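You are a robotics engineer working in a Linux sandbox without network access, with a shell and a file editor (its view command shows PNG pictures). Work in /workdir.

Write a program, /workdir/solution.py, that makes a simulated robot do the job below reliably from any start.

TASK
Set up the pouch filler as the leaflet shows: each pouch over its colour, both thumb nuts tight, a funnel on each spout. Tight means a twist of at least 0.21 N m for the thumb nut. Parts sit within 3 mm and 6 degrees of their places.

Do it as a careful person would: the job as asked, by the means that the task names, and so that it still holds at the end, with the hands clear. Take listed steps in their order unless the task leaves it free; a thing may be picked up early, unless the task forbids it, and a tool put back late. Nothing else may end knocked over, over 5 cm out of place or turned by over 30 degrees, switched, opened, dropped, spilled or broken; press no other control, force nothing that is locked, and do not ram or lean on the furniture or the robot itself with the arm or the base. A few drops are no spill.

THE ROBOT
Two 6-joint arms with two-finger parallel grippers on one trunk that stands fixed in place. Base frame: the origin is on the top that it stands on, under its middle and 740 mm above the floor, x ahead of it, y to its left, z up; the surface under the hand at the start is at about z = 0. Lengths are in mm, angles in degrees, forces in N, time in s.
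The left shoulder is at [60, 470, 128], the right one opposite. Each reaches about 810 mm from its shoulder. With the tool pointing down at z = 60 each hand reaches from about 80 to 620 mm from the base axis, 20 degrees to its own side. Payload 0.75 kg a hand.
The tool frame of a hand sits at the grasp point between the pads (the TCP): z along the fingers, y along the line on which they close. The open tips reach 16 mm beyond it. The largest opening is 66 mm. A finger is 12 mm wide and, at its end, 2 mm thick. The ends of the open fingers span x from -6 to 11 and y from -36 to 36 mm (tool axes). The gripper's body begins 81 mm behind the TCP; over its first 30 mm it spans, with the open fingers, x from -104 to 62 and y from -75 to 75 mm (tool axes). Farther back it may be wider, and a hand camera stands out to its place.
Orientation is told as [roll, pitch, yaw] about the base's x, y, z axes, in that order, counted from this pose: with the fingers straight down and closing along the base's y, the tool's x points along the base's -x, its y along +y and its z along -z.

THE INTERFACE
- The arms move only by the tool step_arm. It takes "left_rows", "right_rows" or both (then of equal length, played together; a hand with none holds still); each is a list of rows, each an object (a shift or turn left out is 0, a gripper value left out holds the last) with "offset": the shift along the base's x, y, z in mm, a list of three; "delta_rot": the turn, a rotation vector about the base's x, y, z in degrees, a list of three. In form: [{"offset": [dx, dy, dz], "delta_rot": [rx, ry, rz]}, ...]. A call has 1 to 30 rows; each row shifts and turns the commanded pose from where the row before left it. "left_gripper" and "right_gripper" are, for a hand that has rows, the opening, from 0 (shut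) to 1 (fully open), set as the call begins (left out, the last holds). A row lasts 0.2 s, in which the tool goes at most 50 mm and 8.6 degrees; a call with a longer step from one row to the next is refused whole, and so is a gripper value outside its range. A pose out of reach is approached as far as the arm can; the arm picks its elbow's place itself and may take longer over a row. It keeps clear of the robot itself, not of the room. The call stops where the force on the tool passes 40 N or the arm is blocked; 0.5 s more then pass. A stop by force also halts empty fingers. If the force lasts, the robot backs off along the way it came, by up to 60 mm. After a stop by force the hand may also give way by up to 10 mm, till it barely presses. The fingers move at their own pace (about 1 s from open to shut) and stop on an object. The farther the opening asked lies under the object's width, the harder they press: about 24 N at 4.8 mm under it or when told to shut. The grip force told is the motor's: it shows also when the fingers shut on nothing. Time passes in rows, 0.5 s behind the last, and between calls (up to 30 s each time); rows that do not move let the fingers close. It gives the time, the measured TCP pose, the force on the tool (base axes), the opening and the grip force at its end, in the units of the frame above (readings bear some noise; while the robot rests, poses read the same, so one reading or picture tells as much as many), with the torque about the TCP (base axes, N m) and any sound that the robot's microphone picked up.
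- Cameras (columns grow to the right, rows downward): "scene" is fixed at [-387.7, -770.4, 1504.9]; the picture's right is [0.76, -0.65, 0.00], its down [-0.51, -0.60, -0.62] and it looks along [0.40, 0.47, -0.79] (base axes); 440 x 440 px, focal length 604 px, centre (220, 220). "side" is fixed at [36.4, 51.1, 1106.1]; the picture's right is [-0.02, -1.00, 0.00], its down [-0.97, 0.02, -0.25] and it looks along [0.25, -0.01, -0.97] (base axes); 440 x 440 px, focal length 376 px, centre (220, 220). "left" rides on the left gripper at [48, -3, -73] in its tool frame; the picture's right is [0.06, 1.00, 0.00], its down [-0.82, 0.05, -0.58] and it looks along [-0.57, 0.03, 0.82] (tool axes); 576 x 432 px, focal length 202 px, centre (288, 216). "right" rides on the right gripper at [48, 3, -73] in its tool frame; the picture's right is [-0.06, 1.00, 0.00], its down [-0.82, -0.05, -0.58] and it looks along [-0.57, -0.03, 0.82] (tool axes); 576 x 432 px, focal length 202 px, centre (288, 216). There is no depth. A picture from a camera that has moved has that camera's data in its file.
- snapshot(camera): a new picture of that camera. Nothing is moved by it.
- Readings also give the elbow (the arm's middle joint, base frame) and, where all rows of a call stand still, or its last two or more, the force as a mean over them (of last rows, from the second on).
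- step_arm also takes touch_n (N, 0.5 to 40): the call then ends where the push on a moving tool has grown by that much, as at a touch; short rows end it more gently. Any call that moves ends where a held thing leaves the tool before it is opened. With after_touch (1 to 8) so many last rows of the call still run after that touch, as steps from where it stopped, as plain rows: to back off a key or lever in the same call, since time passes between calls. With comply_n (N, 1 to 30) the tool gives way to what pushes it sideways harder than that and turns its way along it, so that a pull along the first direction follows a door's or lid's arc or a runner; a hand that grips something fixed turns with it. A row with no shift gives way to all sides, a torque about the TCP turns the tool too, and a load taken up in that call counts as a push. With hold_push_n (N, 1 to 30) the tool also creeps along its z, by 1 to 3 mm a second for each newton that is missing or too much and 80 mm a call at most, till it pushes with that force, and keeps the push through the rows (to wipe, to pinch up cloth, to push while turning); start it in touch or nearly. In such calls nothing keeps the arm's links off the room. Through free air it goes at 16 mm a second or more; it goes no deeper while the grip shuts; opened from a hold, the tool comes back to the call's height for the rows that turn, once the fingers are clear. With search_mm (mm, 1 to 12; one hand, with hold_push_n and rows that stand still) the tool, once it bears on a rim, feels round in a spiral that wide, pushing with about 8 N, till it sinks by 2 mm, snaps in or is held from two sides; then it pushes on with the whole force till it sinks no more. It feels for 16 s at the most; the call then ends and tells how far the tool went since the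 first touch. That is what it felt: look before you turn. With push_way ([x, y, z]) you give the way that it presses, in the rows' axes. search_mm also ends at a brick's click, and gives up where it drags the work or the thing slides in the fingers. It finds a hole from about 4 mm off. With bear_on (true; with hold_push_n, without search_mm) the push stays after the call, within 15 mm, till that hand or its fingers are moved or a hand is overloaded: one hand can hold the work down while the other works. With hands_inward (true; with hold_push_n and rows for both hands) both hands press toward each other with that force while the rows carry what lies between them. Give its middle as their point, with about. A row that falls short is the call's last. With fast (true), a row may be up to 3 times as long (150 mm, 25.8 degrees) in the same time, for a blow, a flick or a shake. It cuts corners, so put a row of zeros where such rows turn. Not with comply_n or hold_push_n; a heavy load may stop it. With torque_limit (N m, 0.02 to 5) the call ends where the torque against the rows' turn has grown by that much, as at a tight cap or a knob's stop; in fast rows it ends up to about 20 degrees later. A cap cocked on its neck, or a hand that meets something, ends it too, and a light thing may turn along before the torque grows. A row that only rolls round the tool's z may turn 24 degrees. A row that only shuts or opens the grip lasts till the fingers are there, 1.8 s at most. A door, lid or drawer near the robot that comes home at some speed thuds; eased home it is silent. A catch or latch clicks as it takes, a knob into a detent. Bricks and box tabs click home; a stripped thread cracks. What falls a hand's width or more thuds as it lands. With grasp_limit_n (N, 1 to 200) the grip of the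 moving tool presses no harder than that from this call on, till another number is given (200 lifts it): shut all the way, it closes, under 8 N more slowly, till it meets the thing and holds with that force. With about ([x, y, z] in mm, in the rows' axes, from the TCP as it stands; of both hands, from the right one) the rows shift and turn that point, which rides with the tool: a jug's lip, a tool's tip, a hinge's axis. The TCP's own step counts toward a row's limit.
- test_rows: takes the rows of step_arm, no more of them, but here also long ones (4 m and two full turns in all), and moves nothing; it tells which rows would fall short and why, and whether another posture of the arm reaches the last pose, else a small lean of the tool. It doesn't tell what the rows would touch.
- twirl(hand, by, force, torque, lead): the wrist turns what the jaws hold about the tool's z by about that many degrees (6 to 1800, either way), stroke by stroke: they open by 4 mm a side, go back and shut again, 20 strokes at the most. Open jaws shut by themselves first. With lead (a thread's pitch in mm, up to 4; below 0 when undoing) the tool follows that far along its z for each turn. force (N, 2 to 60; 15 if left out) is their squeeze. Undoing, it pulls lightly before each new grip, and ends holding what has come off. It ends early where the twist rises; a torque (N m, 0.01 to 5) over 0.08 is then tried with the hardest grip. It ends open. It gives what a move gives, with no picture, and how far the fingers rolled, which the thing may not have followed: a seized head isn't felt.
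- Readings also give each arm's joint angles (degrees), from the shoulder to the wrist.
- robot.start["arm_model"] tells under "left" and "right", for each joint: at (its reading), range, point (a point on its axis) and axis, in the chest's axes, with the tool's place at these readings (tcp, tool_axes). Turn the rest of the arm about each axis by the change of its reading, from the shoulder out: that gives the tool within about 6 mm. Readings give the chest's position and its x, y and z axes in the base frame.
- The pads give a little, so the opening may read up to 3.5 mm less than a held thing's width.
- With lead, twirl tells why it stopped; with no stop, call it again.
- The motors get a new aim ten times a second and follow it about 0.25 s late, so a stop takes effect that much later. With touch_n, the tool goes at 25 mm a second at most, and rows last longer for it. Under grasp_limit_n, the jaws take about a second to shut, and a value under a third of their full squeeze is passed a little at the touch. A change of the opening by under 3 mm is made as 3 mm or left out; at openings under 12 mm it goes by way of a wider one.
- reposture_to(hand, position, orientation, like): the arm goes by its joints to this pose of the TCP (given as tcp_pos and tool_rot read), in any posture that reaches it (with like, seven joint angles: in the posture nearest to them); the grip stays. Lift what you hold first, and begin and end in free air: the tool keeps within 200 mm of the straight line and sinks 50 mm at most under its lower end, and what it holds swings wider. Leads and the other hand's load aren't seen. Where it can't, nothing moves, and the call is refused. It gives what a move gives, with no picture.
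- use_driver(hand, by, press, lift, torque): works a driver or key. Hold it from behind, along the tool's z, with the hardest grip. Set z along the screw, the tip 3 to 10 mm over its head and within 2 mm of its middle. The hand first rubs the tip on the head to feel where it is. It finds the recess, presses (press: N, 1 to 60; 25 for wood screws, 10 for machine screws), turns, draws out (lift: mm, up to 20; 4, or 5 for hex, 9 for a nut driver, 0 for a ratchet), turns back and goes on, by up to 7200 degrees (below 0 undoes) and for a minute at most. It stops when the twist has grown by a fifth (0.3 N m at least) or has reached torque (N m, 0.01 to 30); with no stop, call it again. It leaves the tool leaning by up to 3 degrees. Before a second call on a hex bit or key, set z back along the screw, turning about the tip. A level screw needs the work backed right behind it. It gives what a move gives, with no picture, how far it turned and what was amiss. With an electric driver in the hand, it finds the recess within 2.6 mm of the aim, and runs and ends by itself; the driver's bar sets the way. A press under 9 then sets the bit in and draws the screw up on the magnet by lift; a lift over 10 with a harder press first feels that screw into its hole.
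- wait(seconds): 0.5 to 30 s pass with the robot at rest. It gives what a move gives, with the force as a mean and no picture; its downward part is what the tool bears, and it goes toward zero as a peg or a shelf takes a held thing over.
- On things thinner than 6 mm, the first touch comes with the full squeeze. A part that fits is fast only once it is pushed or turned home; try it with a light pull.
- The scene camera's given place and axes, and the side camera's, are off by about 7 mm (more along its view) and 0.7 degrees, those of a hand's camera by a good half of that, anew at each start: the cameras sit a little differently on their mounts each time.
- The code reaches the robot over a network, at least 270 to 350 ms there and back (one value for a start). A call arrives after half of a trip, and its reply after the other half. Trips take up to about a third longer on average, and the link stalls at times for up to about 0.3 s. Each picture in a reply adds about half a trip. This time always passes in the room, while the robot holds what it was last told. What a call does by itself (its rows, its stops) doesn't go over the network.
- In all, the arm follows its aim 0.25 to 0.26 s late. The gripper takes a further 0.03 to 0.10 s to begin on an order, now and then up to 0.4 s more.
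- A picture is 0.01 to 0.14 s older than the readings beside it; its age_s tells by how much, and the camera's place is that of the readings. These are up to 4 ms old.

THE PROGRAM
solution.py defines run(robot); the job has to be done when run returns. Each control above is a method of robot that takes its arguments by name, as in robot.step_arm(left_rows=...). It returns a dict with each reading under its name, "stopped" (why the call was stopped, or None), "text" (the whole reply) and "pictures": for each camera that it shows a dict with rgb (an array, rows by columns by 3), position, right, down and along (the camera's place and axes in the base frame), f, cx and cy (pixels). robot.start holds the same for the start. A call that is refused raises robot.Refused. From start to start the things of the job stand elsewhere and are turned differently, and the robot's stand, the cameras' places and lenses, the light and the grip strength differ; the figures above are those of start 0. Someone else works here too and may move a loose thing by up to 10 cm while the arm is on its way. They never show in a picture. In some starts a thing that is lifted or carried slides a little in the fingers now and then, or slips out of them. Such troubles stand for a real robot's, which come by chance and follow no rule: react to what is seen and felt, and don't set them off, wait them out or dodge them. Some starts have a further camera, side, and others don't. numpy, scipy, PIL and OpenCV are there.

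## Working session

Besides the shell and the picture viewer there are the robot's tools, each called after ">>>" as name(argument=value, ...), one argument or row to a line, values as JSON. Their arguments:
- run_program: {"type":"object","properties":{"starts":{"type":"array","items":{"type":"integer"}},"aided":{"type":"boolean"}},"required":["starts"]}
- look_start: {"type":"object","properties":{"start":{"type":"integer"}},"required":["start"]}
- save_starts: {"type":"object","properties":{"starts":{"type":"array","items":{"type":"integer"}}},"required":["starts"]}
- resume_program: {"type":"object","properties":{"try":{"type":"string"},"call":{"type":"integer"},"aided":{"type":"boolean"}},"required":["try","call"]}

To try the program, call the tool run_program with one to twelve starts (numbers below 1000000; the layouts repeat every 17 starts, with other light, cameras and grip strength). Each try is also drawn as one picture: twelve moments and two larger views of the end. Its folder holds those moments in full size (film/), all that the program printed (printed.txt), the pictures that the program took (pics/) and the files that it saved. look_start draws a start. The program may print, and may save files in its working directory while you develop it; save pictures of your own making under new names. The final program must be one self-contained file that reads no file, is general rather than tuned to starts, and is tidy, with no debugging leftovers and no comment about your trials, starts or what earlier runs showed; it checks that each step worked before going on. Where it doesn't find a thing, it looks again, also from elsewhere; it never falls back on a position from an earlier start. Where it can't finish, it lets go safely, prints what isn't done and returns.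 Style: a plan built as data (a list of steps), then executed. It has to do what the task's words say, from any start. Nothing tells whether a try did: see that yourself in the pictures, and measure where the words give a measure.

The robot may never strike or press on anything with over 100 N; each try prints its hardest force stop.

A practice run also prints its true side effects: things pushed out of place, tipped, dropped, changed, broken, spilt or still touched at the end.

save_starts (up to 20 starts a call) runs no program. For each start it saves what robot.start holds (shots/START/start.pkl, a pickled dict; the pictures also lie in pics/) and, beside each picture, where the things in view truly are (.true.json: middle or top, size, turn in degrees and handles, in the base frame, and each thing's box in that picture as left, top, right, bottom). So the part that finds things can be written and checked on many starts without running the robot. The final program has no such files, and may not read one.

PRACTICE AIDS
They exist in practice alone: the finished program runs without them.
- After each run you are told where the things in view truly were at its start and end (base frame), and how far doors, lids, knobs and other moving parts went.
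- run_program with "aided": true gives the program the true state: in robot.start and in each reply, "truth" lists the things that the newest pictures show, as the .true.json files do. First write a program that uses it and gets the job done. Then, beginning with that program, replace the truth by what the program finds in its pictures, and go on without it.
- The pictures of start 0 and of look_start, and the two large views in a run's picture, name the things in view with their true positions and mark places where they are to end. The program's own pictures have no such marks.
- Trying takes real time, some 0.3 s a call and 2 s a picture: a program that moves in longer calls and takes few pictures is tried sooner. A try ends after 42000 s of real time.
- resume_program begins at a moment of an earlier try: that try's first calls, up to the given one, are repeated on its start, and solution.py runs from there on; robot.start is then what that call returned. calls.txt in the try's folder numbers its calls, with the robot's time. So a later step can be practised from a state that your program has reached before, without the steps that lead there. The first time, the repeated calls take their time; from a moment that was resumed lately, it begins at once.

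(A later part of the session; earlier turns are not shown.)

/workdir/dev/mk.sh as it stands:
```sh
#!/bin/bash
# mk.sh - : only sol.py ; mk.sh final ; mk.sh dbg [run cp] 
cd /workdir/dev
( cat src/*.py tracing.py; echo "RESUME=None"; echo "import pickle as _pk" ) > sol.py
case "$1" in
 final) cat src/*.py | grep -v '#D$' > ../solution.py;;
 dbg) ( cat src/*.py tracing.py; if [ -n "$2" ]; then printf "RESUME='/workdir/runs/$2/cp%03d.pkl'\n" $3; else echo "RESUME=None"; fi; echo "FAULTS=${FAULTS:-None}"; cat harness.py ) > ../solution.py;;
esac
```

```bash
cd /workdir/dev; cat src/f_motion.py src/h_skills.py
```

```text
# --------------------------------------------------------------------------- moving

class Trouble(Exception):
    """A step did not go as planned and has to be taken up afresh."""


class NoWay(Trouble):
    """An arm found no free way to a pose."""


class Arm(Chain):
    """Moves one arm.

    aim is the pose that it was last told, in terms of its readings; the soft joints rest
    SAG away from it, give or take half their PLAY. slip is what the newest picture showed
    the tool to be off from where the readings put it. failed lists the tool poses that it
    fell short of, or at which a grasp came to nothing.
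    """

    SAG = np.array([0, -0.8, -0.55, 0, 0, 0])
    PLAY = np.array([0.3, 1.2, 0.4, 0.25, 0.3, 0.25])

    def __init__(self, robot, hand):
        self.robot, self.hand = robot, hand
        self.aim = read_tool(robot.start, hand)
        super().__init__(1 if hand == "left" else -1,
                         inv(self.aim) @ read_camera(robot.start["pictures"][hand]))
        self.heading, self.slip, self.failed = np.zeros(6), np.zeros(6), []
        self.tone = self.held = self.taken_at = None
        self.note(robot.start)

    def note(self, reading):
        self.reading, self.opening = reading, reading[self.hand + "_gripper_width"]
        self.joints = self.solve(read_tool(reading, self.hand))

    @property
    def tool(self):
        return nudged(self.true_tool(self.joints), self.slip)

    def joints_at(self, goal):
        joints = self.joints_for(nudged(goal, -self.slip))
        if np.isnan(joints).any():
            raise Trouble("a pose is out of reach")
        return joints

    def call(self, control, **arguments):
        try:
            self.note(control(**arguments))
        except self.robot.Refused as refusal:
            raise Trouble(str(refusal)) from None

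    def play(self, poses, opening=None, **options):
        """Plays the poses as rows; tells whether a torque_limit ended them."""
        if opening is not None:
            options[self.hand + "_gripper"] = float(np.clip(opening / 66, 0, 1))
        for first in range(0, len(poses), 30):
            part = [self.aim, *poses[first:first + 30]]
            steps = [gap(a, b).tolist() for a, b in zip(part, part[1:])]
            rows = [{"offset": step[:3], "delta_rot": step[3:]} for step in steps]
            self.call(self.robot.step_arm, **{self.hand + "_rows": rows}, **options)
            self.aim = part[-1]
            why = self.reading["stopped"]
            if why:
                self.forget_aim()
                if "torque_limit" in options and "torque" in why:
                    return True
                raise Trouble(why)
            if "out of reach" in self.reading["text"]:
                self.failed.append(self.aim)
                self.forget_aim()
                raise NoWay("the %s arm fell short of its aim" % self.hand)
        return False

    def steer(self, waypoints, pace, rest=1, **options):
        """Moves the aim through joint waypoints at up to pace mm a row, easing in and out."""
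        path = np.array([self.solve(self.aim), *waypoints])
        if np.isnan(path).any():
            raise Trouble("a pose is out of reach")
        fine = np.concatenate([np.linspace(a, b, 25) for a, b in zip(path, path[1:])])
        tools = self.frames(fine)[-1]
        turned = Rotation.from_matrix(tools[1:, :3, :3] @ tools[:-1, :3, :3].transpose(0, 2, 1)).magnitude()
        rows = np.maximum(norm(np.diff(tools[:, :3, 3], axis=0), axis=1) / pace, np.degrees(turned) / 7)
        done = np.r_[0, np.cumsum(rows + 1e-9)]
        count = int(done[-1]) + 1
        marks = np.cumsum([0.4] + [1] * count + [0.4]) if count > 1 else np.ones(1)
        joints = np.array([np.interp(marks / marks[-1] * done[-1], done, q) for q in fine.T]).T
        last = path[-1] - path[-2]
        self.heading = np.where(abs(last) > 0.02, np.sign(last), self.heading)
        poses = list(self.frames(joints)[-1])
        self.play(poses + poses[-1:] * rest, **options)

    def go(self, joints, pace=40.0, **options):
        """A free move to these joint readings."""
        self.steer([joints + self.SAG + self.PLAY / 2 * np.sign(joints - self.joints)], pace, **options)

    def reach(self, goal, share=1.0):
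        """A short move to a true tool pose, or a share of it, that makes up for the joints' lag and play."""
        change = (self.joints_at(goal) - self.joints) * share
        change[abs(change) < 0.1 * self.PLAY] = 0
        change += self.PLAY / 2 * (np.sign(change) - self.heading) * (change != 0)
        self.steer([self.solve(self.aim) + change], 10)

    def settle(self, goal, within, tries):
        """Reaches for the goal till the pads, or the held thing's foot, are close or blocked; gives the miss."""
        points = carry(self.held.pose, self.held.shape.feet) if self.held else PAD[None]
        for attempt in range(tries):
            self.reach(goal, 0.7 if attempt else 1)
            misses = carry(self.tool, points) - carry(goal, points)
            miss = norm(misses * (1, 1, 0.5 if self.held else 1), axis=1).max()
            if miss < within * (1 + attempt / 4) or norm(self.reading[self.hand + "_force"]) > 20:
                break
        return miss

    def relax(self, lift=0.0):
        """Sets the aim where the arm presses on nothing, or this much higher."""
        joints = self.joints_at(shift(z=lift) @ self.tool) if lift else self.joints
        self.steer([joints + self.SAG], 10)
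        self.heading = np.zeros(6)

    def rise(self, *heights):
        """Draws the tool straight up by way of these heights, as far as the arm reaches."""
        for goal in [self.above(self.tool, height) for height in heights]:
            if leeway(self.joints_for(goal)).min() > -8:
                self.reach(goal)

    def press(self, force, **options):
        """Lowers the tool till it bears with this force, then takes the force off."""
        self.call(self.robot.step_arm, **{self.hand + "_rows": [{"offset": [0, 0, 0]}] * 8},
                  hold_push_n=force, push_way=[0, 0, -1], **options)
        self.forget_aim()

    def roll(self, degrees, pace, **options):
        """Turns the last joint alone; above 0 is the way that a screw goes in."""
        angles = np.linspace(0, degrees, int(np.ceil(abs(degrees) / pace)) + 1)[1:]
        return self.play(list(self.aim @ spin(Z, angles)), **options)

    @property
    def rolled(self):
        return self.joints[5] * self.signs[5]

    @property
    def twist(self):
        """The torque with which the hand turns a screw in, in N m."""
        return -read_tool(self.reading, self.hand)[:3, 2] @ self.reading[self.hand + "_wrist_torque"]

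    def grip(self, opening, **options):
        self.play([self.aim] * 3, opening, **options)

    def release(self):
        """Notes that what the hand held stays where it is now."""
        if self.held:
            self.held.pose, self.held.bearer, self.held = self.tool @ self.held.pose, None, None

    def bears(self, name):
        """Whether this part still keeps the shut fingers apart."""
        return self.opening > 0.3 * min(PARTS[name].widths)

    def forget_aim(self):
        """Sets the aim anew after a stop or a control that moves it by itself."""
        self.aim = self.frames(self.joints + self.SAG)[-1]
        turn = Rotation.from_matrix((self.aim @ inv(FINGERS_DOWN))[:3, :3]).as_euler("xyz", degrees=True)
        self.call(self.robot.reposture_to, hand=self.hand, position=self.aim[:3, 3].tolist(),
                  orientation=turn.tolist(), like=self.reading[self.hand + "_joint angles"])
        self.heading = np.zeros(6)

    def picture(self):
        return self.robot.snapshot(camera=self.hand)["pictures"][self.hand]


def hand_pose(x, y, z, yaw=0.0, tilt=0.0, bearing=0.0):
    """Fingers down, turned by yaw, then tilted so that they point toward the bearing."""
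    return shift(x, y, z) @ spin(Z, bearing) @ spin(Y, -tilt) @ spin(Z, yaw - bearing) @ FINGERS_DOWN


PARK = (330, 400, 300, 0, 0, 0)
SURVEY = [(330, 300, 300, -20, 0, 0), (330, 140, 260, 0, 0, 0), (410, 200, 300, 0, 25, 0),
          (400, 380, 300, 60, 15, 40), (360, 370, 320, 95, 0, 0), (330, 200, 230, 60, 20, 10),
          (190, 160, 300, 0, 0, 0), (340, 60, 240, -45, 35, -70), (260, 110, 280, -90, 0, 0),
          (220, 190, 280, -185, 0, 0), (400, 150, 260, -150, 15, -120), (390, 330, 300, -90, 0, 0)]


def station(arm, numbers):
    """The joint readings for a pose that is given for the left arm, mirrored for the right."""
    return arm.solve(hand_pose(*np.multiply(numbers, (1, arm.side, 1, arm.side, 1, arm.side))))


# --------------------------------------------------------------- picking and placing

TWIST_AIM, TWIST_ENOUGH = 0.3, 0.24


def goal_for(move, target):
    """The tool pose next to the planned one that brings the held thing to the target."""
    return closest(alike(move.thing.shape, target) @ inv(move.thing.pose), move.place)


def approach(bench, move, grasp):
    """Brings the fingers to a pose in the thing's frame, checking on the way that it is still there."""
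    arm, thing = move.arm, move.thing
    bench.travel(arm, arm.joints_at(arm.above(thing.pose @ grasp, HOVER)), move.opening)
    bench.handled, place = thing, thing.middle
    for height, within, least in (HOVER, 2.5, least_support(thing)), (27, 2, SOME), (15, 1.2, SOME):
        arm.settle(arm.above(thing.pose @ grasp, height), within, 2)
        view = bench.look(arm, thing, doubt_of(thing))
        if not bench.bears_out(view, [thing], least) or thing.shape.long and bench.has_slid(view, thing):
            bench.miss(thing.name, place)
    arm.reach(arm.above(thing.pose @ grasp, 6))
    if arm.settle(thing.pose @ grasp, 1.25, 5) > 5:
        arm.failed.append(thing.pose @ grasp)
        raise Trouble("the fingers did not get around the " + thing.name)


def clasp(arm, name):
    """Shuts the fingers; tells whether they have the part where it is to be held."""
    arm.grip(0, grasp_limit_n=PARTS[name].squeeze)
    arm.grip(0)
    return any(-5 < arm.opening - width < 4 for width in PARTS[name].widths)


def pick(bench, move):
    """Takes up the move's thing."""
    arm, thing = move.arm, move.thing
    grasp = inv(thing.pose) @ move.pick
    for _ in range(2):
        approach(bench, move, grasp)
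        if clasp(arm, thing.name) and gap(thing.pose @ grasp, arm.tool)[Z] < 3.5:
            break
        print("  missed", arm.opening, gap(thing.pose @ grasp, arm.tool)[:3].round(1))  #D
        let_go(arm)
    else:
        arm.failed.append(thing.pose @ grasp)
        raise Trouble("the fingers missed the " + thing.name)
    print("  gripped", arm.opening, gap(thing.pose @ grasp, arm.tool)[:3].round(1), arm.reading[arm.hand + "_finger_force"])  #D
    thing.pose, thing.bearer = inv(arm.tool) @ thing.pose, arm
    thing.pose = shift(y=-(thing.pose @ grasp @ shift(*PAD))[Y, 3]) @ thing.pose
    arm.held, arm.taken_at = thing, arm.tool
    arm.rise(15, HOVER)
    bench.look(arm)


def let_go(arm):
    """Opens the hand and draws it up a little."""
    arm.release()
    arm.grip(arm.opening + 15)
    arm.rise(8, 17, 28)


def put_down(bench, move):
    """Sets the held thing on the table at the move's target."""
    arm, thing = move.arm, move.thing
    bench.travel(arm, arm.joints_at(arm.above(goal_for(move, move.target), 40)))
    bench.look(arm)
    for height in (20, 9, 2):
        arm.reach(arm.above(goal_for(move, move.target), height))
    arm.press(3)
    let_go(arm)
    thing.pose = closest(alike(thing.shape, move.target), thing.pose)
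    if not bench.bears_out(bench.look(arm, thing, doubt_of(thing)), [thing]):
        raise Trouble("the %s did not stay where it was set down" % thing.name)
    arm.rise(HOVER - 28)


def nudge(bench, move):
    """Pushes the thing along the table with the shut fingertips, and sees where it has got to."""
    arm, thing = move.arm, move.thing
    grasp, stroke = inv(thing.pose) @ move.pick, gap(move.pick, move.place)[:3]
    approach(bench, move, grasp)
    arm.reach(arm.above(thing.pose @ grasp, stroke[Z]))
    arm.reach(shift(*stroke) @ thing.pose @ grasp)
    arm.rise(8, 22, HOVER)
    thing.pose = move.target
    bench.survey_again()


def is_caught(arm):
    """Whether the held part stays put when the hand tries to shift it sideways."""
    start = arm.tool
    moved = []
    for step in (4, -4):
        arm.reach(shift(y=step) @ start)
        moved.append(arm.tool[Y, 3])
    arm.relax()
    print(" wiggle %.1f" % (moved[0] - moved[1]), end="")  #D
    return moved[0] - moved[1] < 2


def peck(arm, goal, depth):
    """Tries places around the goal till the held part sinks in; tells whether it did."""
    asides = list(circle(3, 0, sides=7)[np.arange(7) * 3 % 7])
    while gap(goal, arm.tool)[Z] > depth - 2.8:
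        if not asides:
            return False
        place = shift(*asides.pop(0)) @ goal
        arm.reach(arm.above(arm.tool, 5))
        arm.settle(arm.above(place, depth + 4), 1, 4)
        arm.reach(arm.above(place, depth - 2))
        arm.reach(arm.above(place, 4))
        print(" peck", gap(goal, arm.tool)[:3].round(1), end="")  #D
    return True


def insert(arm, goal, depth):
    """Lowers the held part into a seat whose mouth is depth above the goal; tells whether it went in.

    A pouch is let down without a push, which would shift it in its wide pocket. A funnel
    pecks for its hole, since feeling round for it would turn the pouch below.
    """
    name = arm.held.name
    def say(tag):  #D
        print("    " + tag, gap(goal, arm.tool)[:3].round(1), end="")  #D
    arm.settle(arm.above(goal, depth + 5), 1.2 if name in POUCHES else 0.9, 5)
    say("over")  #D
    for height in np.linspace(depth, 4, int(depth / 11) + 2):
        arm.reach(arm.above(goal, height))
        blocked = gap(goal, arm.tool)[Z] > height + 5
        if blocked:
            break
    say("z%.0f" % height)  #D
    if name in POUCHES:
        return not blocked and arm.settle(arm.above(goal, 2), 0.9, 6) < 4
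    if name == "funnel" and not peck(arm, goal, depth):
        return False
    arm.press(6)
    bearing = gap(goal, arm.tool)[Z]
    say("press")  #D
    if bearing < (2 if name == "rack" else 3) and (name != "nut" or is_caught(arm)):
        return True
    arm.press(6, search_mm=3 if name == "funnel" else 6)
    height = gap(goal, arm.tool)[Z]
    say("search")  #D
    if name == "nut":
        return (height < 4 or height < bearing - 2.5) and is_caught(arm)
    return height < 7


def seat(bench, move, depth):
    """Sets the held part into its seat on the stand and lets go of it."""
    arm, thing, entry = move.arm, move.thing, PARTS[move.thing.name].entry
    bench.travel(arm, arm.joints_at(arm.above(goal_for(move, move.target), entry)))
    for _ in range(3):
        for height in (entry, depth + 12):
            arm.settle(arm.above(goal_for(move, move.target), height), 3, 2)
            view = bench.look(arm)
            if not bench.bears_out(view, [bench.stand, *bench.seated]):
                bench.miss("stand", bench.stand.middle)
            if thing.name == "nut" and not bench.bears_out(view, [thing], 0.55):
                raise Trouble("the nut sits askew in the fingers")
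        went_in = insert(arm, goal_for(move, move.target), depth)
        print("  end", gap(goal_for(move, move.target), arm.tool).round(1))  #D
        if went_in:
            let_go(arm)
            return
        arm.rise(10, 20)
    raise Trouble("the %s did not go into its seat" % thing.name)


def measure(bench, arm, thing, target):
    """Measures a part that the hand has just left at the target, and draws the hand up."""
    target = thing.pose = closest(alike(thing.shape, target), thing.pose)
    spread = STANDING if thing.name in POUCHES else ON_STUD if thing.name == "nut" else IN_SEAT
    view = bench.look(arm, thing, spread)
    print("  result", gap(target, thing.pose).round(1))  #D
    if not bench.bears_out(view, [thing]):
        raise Trouble("the %s is not in its seat" % thing.name)
    arm.rise(HOVER - 28)


def snug_up(arm, idle):
    """Turns a nut that has met its seat on in small steps; gives the twist that it then has borne."""
    opening, twists = arm.opening, [0.0]
    while len(twists) < 10:
        arm.roll(2, 2)
        twists.append(arm.twist - idle)
        if np.mean(twists[-2:]) > TWIST_AIM or arm.opening > opening + 0.6:
            break
    print("  twists", np.round(twists, 2), "idle %.2f" % idle, arm.opening - opening)  #D
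    return np.convolve(twists, [0.5, 0.5]).max()


def screw_down(arm, height):
    """Turns the nut between the open fingers stroke by stroke till it is tight.

    The hand stays at the height, since fingertips that rub on the bridge feel like a tight nut.
    """
    idle = []
    for _ in range(14):
        arm.relax(lift=height - arm.tool[Z, 3])
        arm.grip(PARTS["nut"].opening)
        arm.roll(-45 * int((arm.rolled + 166) / 45), 23)
        print(" h%.1f" % (arm.tool[Z, 3] - height), end="")  #D
        if not clasp(arm, "nut"):
            raise Trouble("the fingers missed the nut")
        if not arm.roll(min(142 - arm.rolled, 270), 9, torque_limit=0.15):
            idle.append(arm.twist)
        elif snug_up(arm, np.clip(np.median(idle or [0.04]), 0, 0.12)) > TWIST_ENOUGH:
            print("  strokes", len(idle))  #D
            arm.relax()
            return
    raise Trouble("the nut did not get tight")
```

```bash
cd /workdir/dev; cat src/i_run.py; cat harness.py; ls ../runs | tail -30
```

```text
# ------------------------------------------------------------------------- the plan

class Seat:
    """The step that seats a part at a pose on the stand; the seat's mouth is depth above it."""

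    def __init__(self, name, at, depth):
        self.name, self.at, self.depth = name, at, depth
        self.words = "seating the %s at %+.0f mm along the stand" % (name, at[X, 3])
        self.thing, self.tries = None, 0

    def done(self, bench):
        return self.thing in bench.seated

    def advance(self, bench, plan):
        if self.accept(bench):
            return
        if not bench.loose(self.name):
            raise Trouble("no loose %s was found" % self.name)
        move = next(filter(None, possible_moves(bench, plan, self)), None)
        if not move:
            raise Trouble("no way to take the %s was found" % self.name)
        print({"seat": "STEP"}.get(move.purpose, move.purpose.upper()), move.thing.name, move.arm.hand, "%.1f" % move.cost, move.pick[:2, 3].round(), move.place[:2, 3].round(), "lean %.0f>%.0f" % (180 - tilt_of(move.pick), 180 - tilt_of(move.place)), "tilt %.0f>%.0f" % (tilt_of(move.thing.pose), tilt_of(move.target)))  #D
        if move.purpose == "nudge":
            nudge(bench, move)
        elif move.purpose == "relay":
            pick(bench, move)
            put_down(bench, move)
        else:
            pick(bench, move)
            seat(bench, move, self.depth)
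            self.tries += 1
            measure(bench, move.arm, move.thing, move.target)
            if not self.accept(bench) and (self.name not in POUCHES or self.tries > 3):
                raise Trouble("the %s sits off its place" % self.name)

    def accept(self, bench):
        """Notes a part that sits in the seat.

        A pouch stands free there; the seat locates the others. A rack that is out of level
        has one end on the seat's rim.
        """
        target, free = bench.stand.pose @ self.at, self.name in POUCHES
        limits = np.array([2, 3.2]) * min(0.87 + 0.13 * self.tries, 1.4) if free else (3, 4.5)
        for thing in bench.loose(self.name):
            if sits_at(thing, target, *limits) and (self.name != "rack" or tilt_of(thing.pose) < 0.85):
                if not free:
                    thing.pose = closest(alike(thing.shape, target), thing.pose)
                self.thing = thing
                bench.note_seated(thing)
        return self.done(bench)


class Tighten:
    """The step that screws the nut of an earlier step down to a pose on the stand."""

    name = None

    def __init__(self, seating, at):
        self.seating, self.at, self.thing = seating, at, None
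        self.words = "tightening the nut at %+.0f mm along the stand" % at[X, 3]

    def done(self, bench):
        return self.thing in bench.seated

    def advance(self, bench, plan):
        nut, target = self.seating.thing, bench.stand.pose @ self.at
        move = bench.planner.move(bench.arms, nut, nut.pose)
        if not move:
            raise Trouble("no way to the nut was found")
        print("TIGHTEN", move.arm.hand)  #D
        grasp = shift(z=target[Z, 3] + 3 - nut.pose[Z, 3]) @ move.pick
        approach(bench, move, inv(nut.pose) @ grasp)
        screw_down(move.arm, grasp[Z, 3])
        let_go(move.arm)
        measure(bench, move.arm, nut, target)
        if sits_at(nut, target, 3, 6, 2.8):
            self.thing, nut.pose = nut, closest(alike(NUT, target), nut.pose)
        bench.note_seated(nut)


class Inspect:
    """The step that checks from all sides that the seated parts are still in their places."""

    name, words = None, "checking the finished filler"

    def __init__(self):
        self.checked = None

    def done(self, bench):
        return self.checked == set(bench.seated)

    def advance(self, bench, plan):
        seated = set(bench.seated)
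        bench.review(bench.views_of(bench.stand.pose))
        if seated != set(bench.seated):
            raise Trouble("a part has left its seat")
        self.checked = seated


def slot_colours(views, stand):
    """Reads the strips on the stand's side: which pouch belongs over each slot."""
    greenness = np.zeros(len(SLOTS_X))
    for view, side in itertools.product(views, (-1, 1)):
        points = carry(stand.pose, np.array([[(x + dx, 65.5 * side, 7) for dx in (-15, 0, 15)] for x in SLOTS_X]))
        pixels, depth = view.project(points)
        facing = side * (view.camera[:3, 3] - stand.pose[:3, 3]) @ stand.pose[:3, 1] > 100
        shown = facing & (depth > 20) & (pixels > 0).all(-1) & (pixels < view.size).all(-1)
        greenness += (shown * (view.share("kale", pixels) - view.share("carrot", pixels))).sum(1)
    print("greenness", greenness)  #D
    return ["kale" if rank < 2 else "carrot" for rank in np.argsort(np.argsort(-greenness))]


def make_plan(colours):
    """The leaflet's steps, in its order."""
    bridge_top = POST_SHOULDER + BRIDGE_THICK
    plan = [Seat("rack", shift(z=8), 6)]
    plan += [Seat(colour, shift(x, 0, 12) @ spin(Z, 90), 36) for colour in POUCHES
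             for x, marked in zip(SLOTS_X[::-1], colours[::-1]) if marked == colour]
    plan.append(Seat("bridge", shift(z=POST_SHOULDER), POST_TOP - POST_SHOULDER))
    for x in (POST_X, -POST_X):
        plan.append(Seat("nut", shift(x, 0, POST_TOP - 4.6), 4.6))
        plan.append(Tighten(plan[-1], shift(x, 0, bridge_top)))
    plan += [Seat("funnel", shift(x, 0, bridge_top - 9.5), 11) for x in SLOTS_X]
    return plan + [Inspect()]


def best_move(bench, later, things, target):
    """The next move that gets one of the things to the target, directly or by way of a spot, or None.

    later is the planner for the scene in which the part is to be seated.
    """
    direct = cheapest(later.move(bench.arms, thing, target) for thing in things)
    if direct and direct.cost < 5:
        return direct
    relay = cheapest(bench.planner.relay(bench.arms, thing, later.without(thing), target) for thing in things)
    return relay if relay and (not direct or relay.cost < direct.cost - 1.5) else direct


def early_move(bench, plan):
    """Thinks the plan through; gives a move for a part that the earlier ones would shut in."""
    later, spoken_for = bench.planner, []
    for step in plan:
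        things = [thing for thing in bench.loose(step.name) if thing not in spoken_for]
        if step.done(bench) or not things:
            continue
        target = bench.stand.pose @ step.at
        if step.name in ("bridge", "nut"):
            move = best_move(bench, later, things, target)
            if move and move.purpose == "relay":
                return move
        else:
            move = cheapest(later.move(bench.arms, thing, target) for thing in things)
        thing = move.thing if move else things[0]
        spoken_for.append(thing)
        later = Planner(bench.room, later.without(thing).things + [Thing(thing.name, thing.shape, target)])
    return None


def strays(bench):
    """The parts that lie on the stand, wholly or with one end, but are not seated; from the top down."""
    things = [thing for name in PARTS for thing in bench.loose(name)
              if (abs(carry(inv(bench.stand.pose) @ thing.pose, thing.shape.skin)[:, :2]) < (164, 62)).all(1).any()]
    return sorted(things, key=lambda thing: -carry(thing.pose, thing.shape.corners)[:, Z].max())


def clearing_move(bench, thing):
    """A move that takes away a loose part which keeps the hands from the thing, or None."""
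    planner, arms = bench.planner, bench.arms
    elbow_room = Thing("room", Shape(("pale", lathe((120, 0), (120, 100)))), shift(*thing.middle[:2]))
    for other in [other for name in PARTS for other in bench.loose(name) if other is not thing]:
        rest = planner.without(other)
        if rest.can_take(arms, thing) or rest.nudge(arms, thing):
            move = planner.relay(arms, other, Planner(bench.room, rest.things + [elbow_room]))
            if move:
                return move
    return None


def possible_moves(bench, plan, step):
    """Moves toward seating the step's part, the most direct kind first; None where a kind has none."""
    planner, arms = bench.planner, bench.arms
    things, target = bench.loose(step.name), bench.stand.pose @ step.at
    for stray in strays(bench):
        if stray in things:
            yield best_move(bench, planner, [stray], target)
        yield planner.relay(arms, stray, planner.without(stray))
    if step is plan[0]:
        yield early_move(bench, plan)
    yield best_move(bench, planner, things, target)
    yield cheapest(planner.relay(arms, thing, planner.without(thing)) for thing in things)
    for _ in range(3):
        yield cheapest(planner.nudge(arms, thing) for thing in things)
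    for thing in things:
        yield clearing_move(bench, thing)


def free_hand(bench):
    """Takes the working hand up out of whatever it was doing, and sets its load on the table."""
    arm = bench.busy
    if not arm:
        return
    if arm.held and not arm.bears(arm.held.name):
        bench.forget(arm.held)
        arm.release()
    if not arm.held:
        arm.relax()
        arm.grip(arm.opening + 15)
    arm.rise(8, 22, HOVER)
    if arm.held:
        put_down(bench, bench.planner.set_aside(arm, bench.planner))


def execute(bench, plan):
    """Works through the plan; after trouble it looks the table over again and takes the step up afresh."""
    rounds, troubles, shaken = Counter(), Counter(), False
    while True:
        step = next((step for step in plan if not step.done(bench)), None)
        if not shaken: checkpoint(bench, plan)  #D
        rounds[step] += 1
        if step is None or rounds[step] > 40 or max(troubles.values(), default=0) > 6:
            return
        try:
            if shaken:
                free_hand(bench)
                bench.survey_again()
                shaken = False
            else:
                step.advance(bench, plan)
        except Trouble as trouble:
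            print("Trouble in %s: %s" % (step.words, trouble))
            troubles[step, str(trouble)] += 1
            shaken = True


def clear_hands(bench):
    """Leaves the hands empty and away from the work."""
    for _ in range(3):
        try:
            free_hand(bench)
            bench.park()
            break
        except Trouble as trouble:
            print("Trouble in clearing the hands:", trouble)


def read_job(bench):
    """Surveys the table and makes the plan for the colours that the stand is marked with."""
    views = bench.first_survey()
    trace_scene(bench)  #D
    return make_plan(slot_colours(views, bench.stand))


def run(robot):
    bench = Bench(robot)
    if RESUME: return execute(*restore(bench))  #D
    try:
        plan = read_job(bench)
    except Trouble as trouble:
        print("Not done: the whole job, since", trouble)
        return
    execute(bench, plan)
    clear_hands(bench)
    for step in plan:
        if not step.done(bench):
            print("Not done:", step.words)


import pickle as _pk, time as _time, traceback as _tb, builtins as _bi
np.set_printoptions(precision=2,suppress=True,linewidth=170)
_OUT=open('out.txt','w')
def print(*a,**k):
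    _bi.print(*a,**k,file=_OUT,flush=True)
    m=' '.join(map(str,a))
    if m.startswith(('Trouble','Traceback','VERDICT')) or m.startswith('Not done') and not _F.get('said'):
        _F['said']=_F.get('said') or m.startswith('Not done')
        _bi.print('%d:'%(len(LOG.log)-1+BASE),m.replace('Trouble in seating the ','').replace(' mm along the stand','').replace('; the commanded pose is now the measured one',''))
class Logged:
    def __init__(s,robot):
        s._r=robot; s.start=_pk.load(open(RESUME.rsplit('/',1)[0]+'/log.pkl','rb'))[0][2] if RESUME else robot.start; s.Refused=robot.Refused; s.log=[('start',{},s.start)]; s.truth={}
    def __getattr__(s,n):
        f=getattr(s._r,n)
        def g(**k):
            try: r=f(**k)
            except s.Refused as e:
                s.log.append((n,k,str(e))); raise
            s.log.append((n,k,{**r,'pictures':{c:{a:b for a,b in p.items() if a!='rgb'} for c,p in (r.get('pictures') or {}).items()}}))
            if r.get('truth'): s.truth=r['truth']
            return r
        return g
def verdict(T):
    st=[t for t in T if 'stand' in t['name']]
    if not st: return ''
    S=shift(*st[0]['centre'][:2],0)@spin(Z,st[0]['yaw']%180); out=[]
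    for t in T:
        k=[k for k in ('rack','bridge','pouch','nut','small funnel') if k in t['name']]
        if not k: continue
        k=k[0]; p=carry(inv(S),np.array([t['centre']]))[0]
        xs={'rack':[0],'bridge':[0],'nut':[-150,150]}.get(k,SLOTS_X); x=min(xs,key=lambda x:abs(x-p[0]))
        d=p-(x,0,{'rack':28,'bridge':124,'pouch':72,'nut':139}.get(k,148)); y=(t['yaw']-st[0]['yaw']+90*(k=='pouch')+90)%180-90 if k in('rack','bridge','pouch') else 0
        out.append('%s%.1f%s%s'%(k[-6:][0],norm(d),'y%d'%y if abs(y)>1 else '','t%d'%t['tilt'] if t['tilt']>1 else ''))
    return ' '.join(out)
_play=Arm.play; _F=dict(thing=None,left=0,rng=None,n=0)
def _faulty(s,poses,opening=None,**o):
    if FAULTS and s.held and opening is None and len(poses)>=5:
        rng=_F['rng']=_F['rng'] or np.random.default_rng(int(abs(LOG.start['left_tcp_pos'][1]*1000+LOG.start['right_tcp_pos'][0]*10))+FAULTS[2])
        if _F['thing']!=id(s.held.pose) and _F['thing'] is not s.held or _F.get('free'):
            _F.update(thing=s.held,free=False,left=int(rng.integers(2,6)) if rng.random()<FAULTS[0] and _F['n']<FAULTS[1] else -1)
        _F['left']-=1
        if _F['left']==0:
            _F['n']+=1; _play(s,poses[:int(rng.integers(1,len(poses)+1))]); _play(s,[s.aim]*3,min(s.opening+16,66)); _play(s,[s.aim]*3,0)
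            raise Trouble('INJECTED drop of %s at %s'%(s.held.name,(s.tool@s.held.pose)[:3,3].round()))
    if not s.held: _F['free']=True
    return _play(s,poses,opening,**o)
Arm.play=_faulty
_possible=possible_moves
def possible_moves(b,plan,step):
    if FAULTS and FAULTS[3:] and FAULTS[3]:
        for t in b.loose(step.name):
            if tilt_of(t.pose)>60 and t not in strays(b) and not _F.get(t.name): _F[t.name]=1; yield b.planner.nudge(b.arms,t)
    yield from _possible(b,plan,step)
_nudge=nudge
def nudge(b,m):
    T=lambda:[(x['centre'],x['tilt']) for x in LOG.truth or [] if TN.get(m.thing.name,m.thing.name) in x['name'] and norm(x['centre']-m.thing.middle)<110]
    A=T(); _nudge(b,m); print('VERDICT nudge',m.thing.name,(m.place-m.pick)[:3,3].round(),A,T())
_insert=insert
def insert(arm,goal,depth):
    if FAULTS and FAULTS[4:] and arm.held.name=='funnel' and np.random.random()<FAULTS[4]:
        a=np.random.random()*6.283; goal=shift(3.3*np.cos(a),3.3*np.sin(a))@goal; print('    BIAS %.0f'%np.degrees(a),end='')
    return _insert(arm,goal,depth)
_run=run
def run(robot):
    r=Logged(robot); globals()['LOG']=r; t0=_time.process_time()
    try: _run(r)
    except Exception: print('Traceback',_tb.format_exc()[-900:])
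    finally: _pk.dump(r.log,open('log.pkl','wb'))
    print('VERDICT',verdict(r.truth),'cpu %.0f'%(_time.process_time()-t0))
034_start220
034_start221
034_start222
034_start223
034_start224
034_start225
034_start226
034_start230
036_start217
037_start217
037_start218
037_start219
037_start220
038_start217
039_start240
039_start241
039_start242
039_start243
039_start244
039_start245
039_start246
039_start247
039_start248
039_start249
039_start250
039_start251
040_start217
040_start218
040_start219
x217
```

```bash
cd /workdir/dev; ls ../runs/039_start247 | head -40; ls ../runs/039_start240 | grep cp | tail -5;  ls ../runs/039_start241 | grep cp | tail -5; ./mk.sh dbg 039_start247 260; python3 -c "import ast;ast.parse(open('/workdir/solution.py').read())"; grep -n "^RESUME\|^FAULTS" ../solution.py
```

```text
calls.txt
cp053.pkl
cp087.pkl
cp122.pkl
cp164.pkl
cp260.pkl
cp314.pkl
cp369.pkl
cp424.pkl
cp479.pkl
cp534.pkl
cp589.pkl
film
film.png
log.pkl
out.txt
pics
printed.txt
solution.py
t059_approach.jpg
t061_approach.jpg
t064_approach.jpg
t071_pick.jpg
t076_put_down.jpg
t086_put_down.jpg
t091_approach.jpg
t093_approach.jpg
t095_approach.jpg
t102_pick.jpg
t109_seat.jpg
t111_seat.jpg
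t121_measure.jpg
t127_approach.jpg
t130_approach.jpg
t133_approach.jpg
t143_pick.jpg
t148_seat.jpg
t150_seat.jpg
t163_measure.jpg
t168_approach.jpg
cp488.pkl
cp525.pkl
cp679.pkl
cp832.pkl
cp972.pkl
cp121.pkl
cp210.pkl
cp249.pkl
cp288.pkl
cp378.pkl
2119:RESUME='/workdir/runs/039_start247/cp260.pkl'
2120:FAULTS=None
```

>>> resume_program(
  try="039_start247",
  call=260,
  aided=true,
)

```text
start 247: the program ran to its end; ended at 2953 s after 1208 calls; force stops 0; side effects: none; picture: runs/041_start247/film.png
truly, at the start (base frame, mm): filling stand middle [357.0, 128.0, 71.0], turned -88.0 degrees; pouch rack middle [291.0, 465.0, 20.0], turned -88.0 degrees; blue bridge middle [205.0, 44.0, 5.0], turned -101.0 degrees; empty kale pouch middle [210.0, -212.0, 60.0], turned 10.0 degrees; small funnel middle [576.0, 389.0, 28.0], turned -97.0 degrees; empty kale pouch middle [469.0, -230.0, 60.0], turned -170.0 degrees; small funnel middle [556.0, 520.0, 28.0], turned 27.0 degrees; empty carrot pouch middle [335.0, -237.0, 60.0], turned -121.0 degrees; small funnel middle [108.0, 281.0, 28.0], turned -17.0 degrees; empty carrot pouch middle [454.0, -146.0, 60.0], turned 30.0 degrees; small funnel middle [410.0, 561.0, 28.0], turned -16.0 degrees; thumb nut middle [479.0, -7.0, 10.0], turned 152.0 degrees; thumb nut middle [566.0, -140.0, 10.0], turned -80.0 degrees; funnel holder middle [448.0, 395.0, 7.0], turned -90.0 degrees; auger middle [288.0, -360.0, 49.0], turned -90.0 degrees; pusher middle [398.0, -355.0, 39.0], turned -90.0 degrees
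truly, at the end (base frame, mm): filling stand middle [357.0, 128.0, 71.0], turned -88.0 degrees; pouch rack middle [357.0, 128.0, 28.0], turned -89.0 degrees; blue bridge middle [357.0, 128.0, 124.0], turned -88.0 degrees; empty kale pouch middle [354.0, 213.0, 72.0], turned -178.0 degrees; small funnel middle [354.0, 214.0, 148.0], turned -113.0 degrees; empty kale pouch middle [356.0, 156.0, 72.0], turned 2.0 degrees; small funnel middle [357.0, 100.0, 148.0], turned 56.0 degrees; empty carrot pouch middle [358.0, 100.0, 72.0], turned 1.0 degrees; small funnel middle [357.0, 157.0, 148.0], turned -170.0 degrees; empty carrot pouch middle [360.0, 42.0, 72.0], turned 2.0 degrees; small funnel middle [359.0, 43.0, 148.0], turned 26.0 degrees; thumb nut middle [353.0, 278.0, 139.0], turned -115.0 degrees; thumb nut middle [361.0, -22.0, 139.0], turned 156.0 degrees; auger middle [288.0, -360.0, 49.0], turned -90.0 degrees; pusher middle [398.0, -355.0, 39.0], turned -90.0 degrees; wiper cage middle [283.0, -475.0, 36.0], turned -90.0 degrees
377: VERDICT nudge kale [ 6. 45. -9.] [([360.0, -300.0, 15.0], 99)] [([372.0, -292.0, 15.0], 99)]
465: VERDICT nudge kale [-24.  87.  -9.] [([372.0, -292.0, 15.0], 99)] [([373.0, -289.0, 15.0], 99)]
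546: VERDICT nudge kale [16. 42. -9.] [([373.0, -289.0, 15.0], 99)] [([386.0, -276.0, 15.0], 99)]
625: VERDICT nudge kale [26. 37. -9.] [([386.0, -276.0, 15.0], 99)] [([401.0, -273.0, 15.0], 99)]
708: VERDICT nudge kale [-90.   8.  -9.] [([401.0, -273.0, 15.0], 99)] [([319.0, -264.0, 15.0], 99)]
1148: VERDICT nudge nut [-89.  11.  -9.] [([566.0, -140.0, 10.0], 0)] [([480.0, -127.0, 10.0], 0)]
1468: VERDICT r0.0 b0.0 p0.4 f0.6 p0.5 f1.1 p0.5 f1.1 p0.6 f1.1 n1.2 n1.2 cpu 197
```

```bash
cd /workdir/dev; ./mk.sh dbg 039_start240 454; grep -n "^RESUME\|^FAULTS" ../solution.py
```

```text
2119:RESUME='/workdir/runs/039_start240/cp454.pkl'
2120:FAULTS=None
```

>>> resume_program(
  try="039_start240",
  call=454,
  aided=true,
)

```text
start 240: the program ran to its end; ended at 2768 s after 988 calls; force stops 0; side effects: none; picture: runs/042_start240/film.png
truly, at the start (base frame, mm): filling stand middle [369.0, -7.0, 71.0], turned -88.0 degrees; pouch rack middle [283.0, 312.0, 20.0], turned -84.0 degrees; blue bridge middle [256.0, -24.0, 5.0], turned -92.0 degrees; empty kale pouch middle [122.0, -85.0, 60.0], turned 122.0 degrees; small funnel middle [168.0, 194.0, 28.0], turned -93.0 degrees; empty kale pouch middle [235.0, -330.0, 60.0], turned -133.0 degrees; small funnel middle [420.0, 425.0, 28.0], turned -38.0 degrees; empty carrot pouch middle [411.0, -323.0, 60.0], turned 55.0 degrees; small funnel middle [377.0, 198.0, 21.0], turned 155.0 degrees; empty carrot pouch middle [453.0, -232.0, 60.0], turned -175.0 degrees; small funnel middle [493.0, 155.0, 28.0], turned 53.0 degrees; thumb nut middle [108.0, 16.0, 10.0], turned -15.0 degrees; thumb nut middle [486.0, -20.0, 10.0], turned 127.0 degrees; funnel holder middle [461.0, 292.0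, 7.0], turned -94.0 degrees; leaflet middle [642.0, -5.0, 133.0], turned -90.0 degrees; auger middle [288.0, -460.0, 49.0], turned -90.0 degrees
truly, at the end (base frame, mm): filling stand middle [369.0, -7.0, 71.0], turned -89.0 degrees; pouch rack middle [369.0, -7.0, 28.0], turned 91.0 degrees; blue bridge middle [369.0, -7.0, 124.0], turned 91.0 degrees; empty kale pouch middle [367.0, 78.0, 72.0], turned -179.0 degrees; small funnel middle [371.0, -92.0, 148.0], turned -102.0 degrees; empty kale pouch middle [368.0, 22.0, 72.0], turned 2.0 degrees; small funnel middle [369.0, 21.0, 148.0], turned 29.0 degrees; empty carrot pouch middle [371.0, -93.0, 72.0], turned -174.0 degrees; small funnel middle [367.0, 78.0, 148.0], turned -149.0 degrees; empty carrot pouch middle [371.0, -36.0, 72.0], turned -177.0 degrees; small funnel middle [370.0, -35.0, 148.0], turned 55.0 degrees; thumb nut middle [366.0, 143.0, 139.0], turned -164.0 degrees; thumb nut middle [373.0, -157.0, 139.0], turned -68.0 degrees; auger middle [288.0, -460.0, 49.0], turned -90.0 degrees; pusher middle [398.0, -455.0, 39.0], turned -90.0 degrees; leaflet middle [642.0, -5.0, 133.0], turned -90.0 degrees
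1182: funnel at -28: the funnel is no longer where it was seen
1442: VERDICT r0.0 b0.0 p0.7 f0.7 p0.7 f0.7 p0.7y5 f0.7 p1.6y2 f0.7 n0.4 n1.4 cpu 93
```

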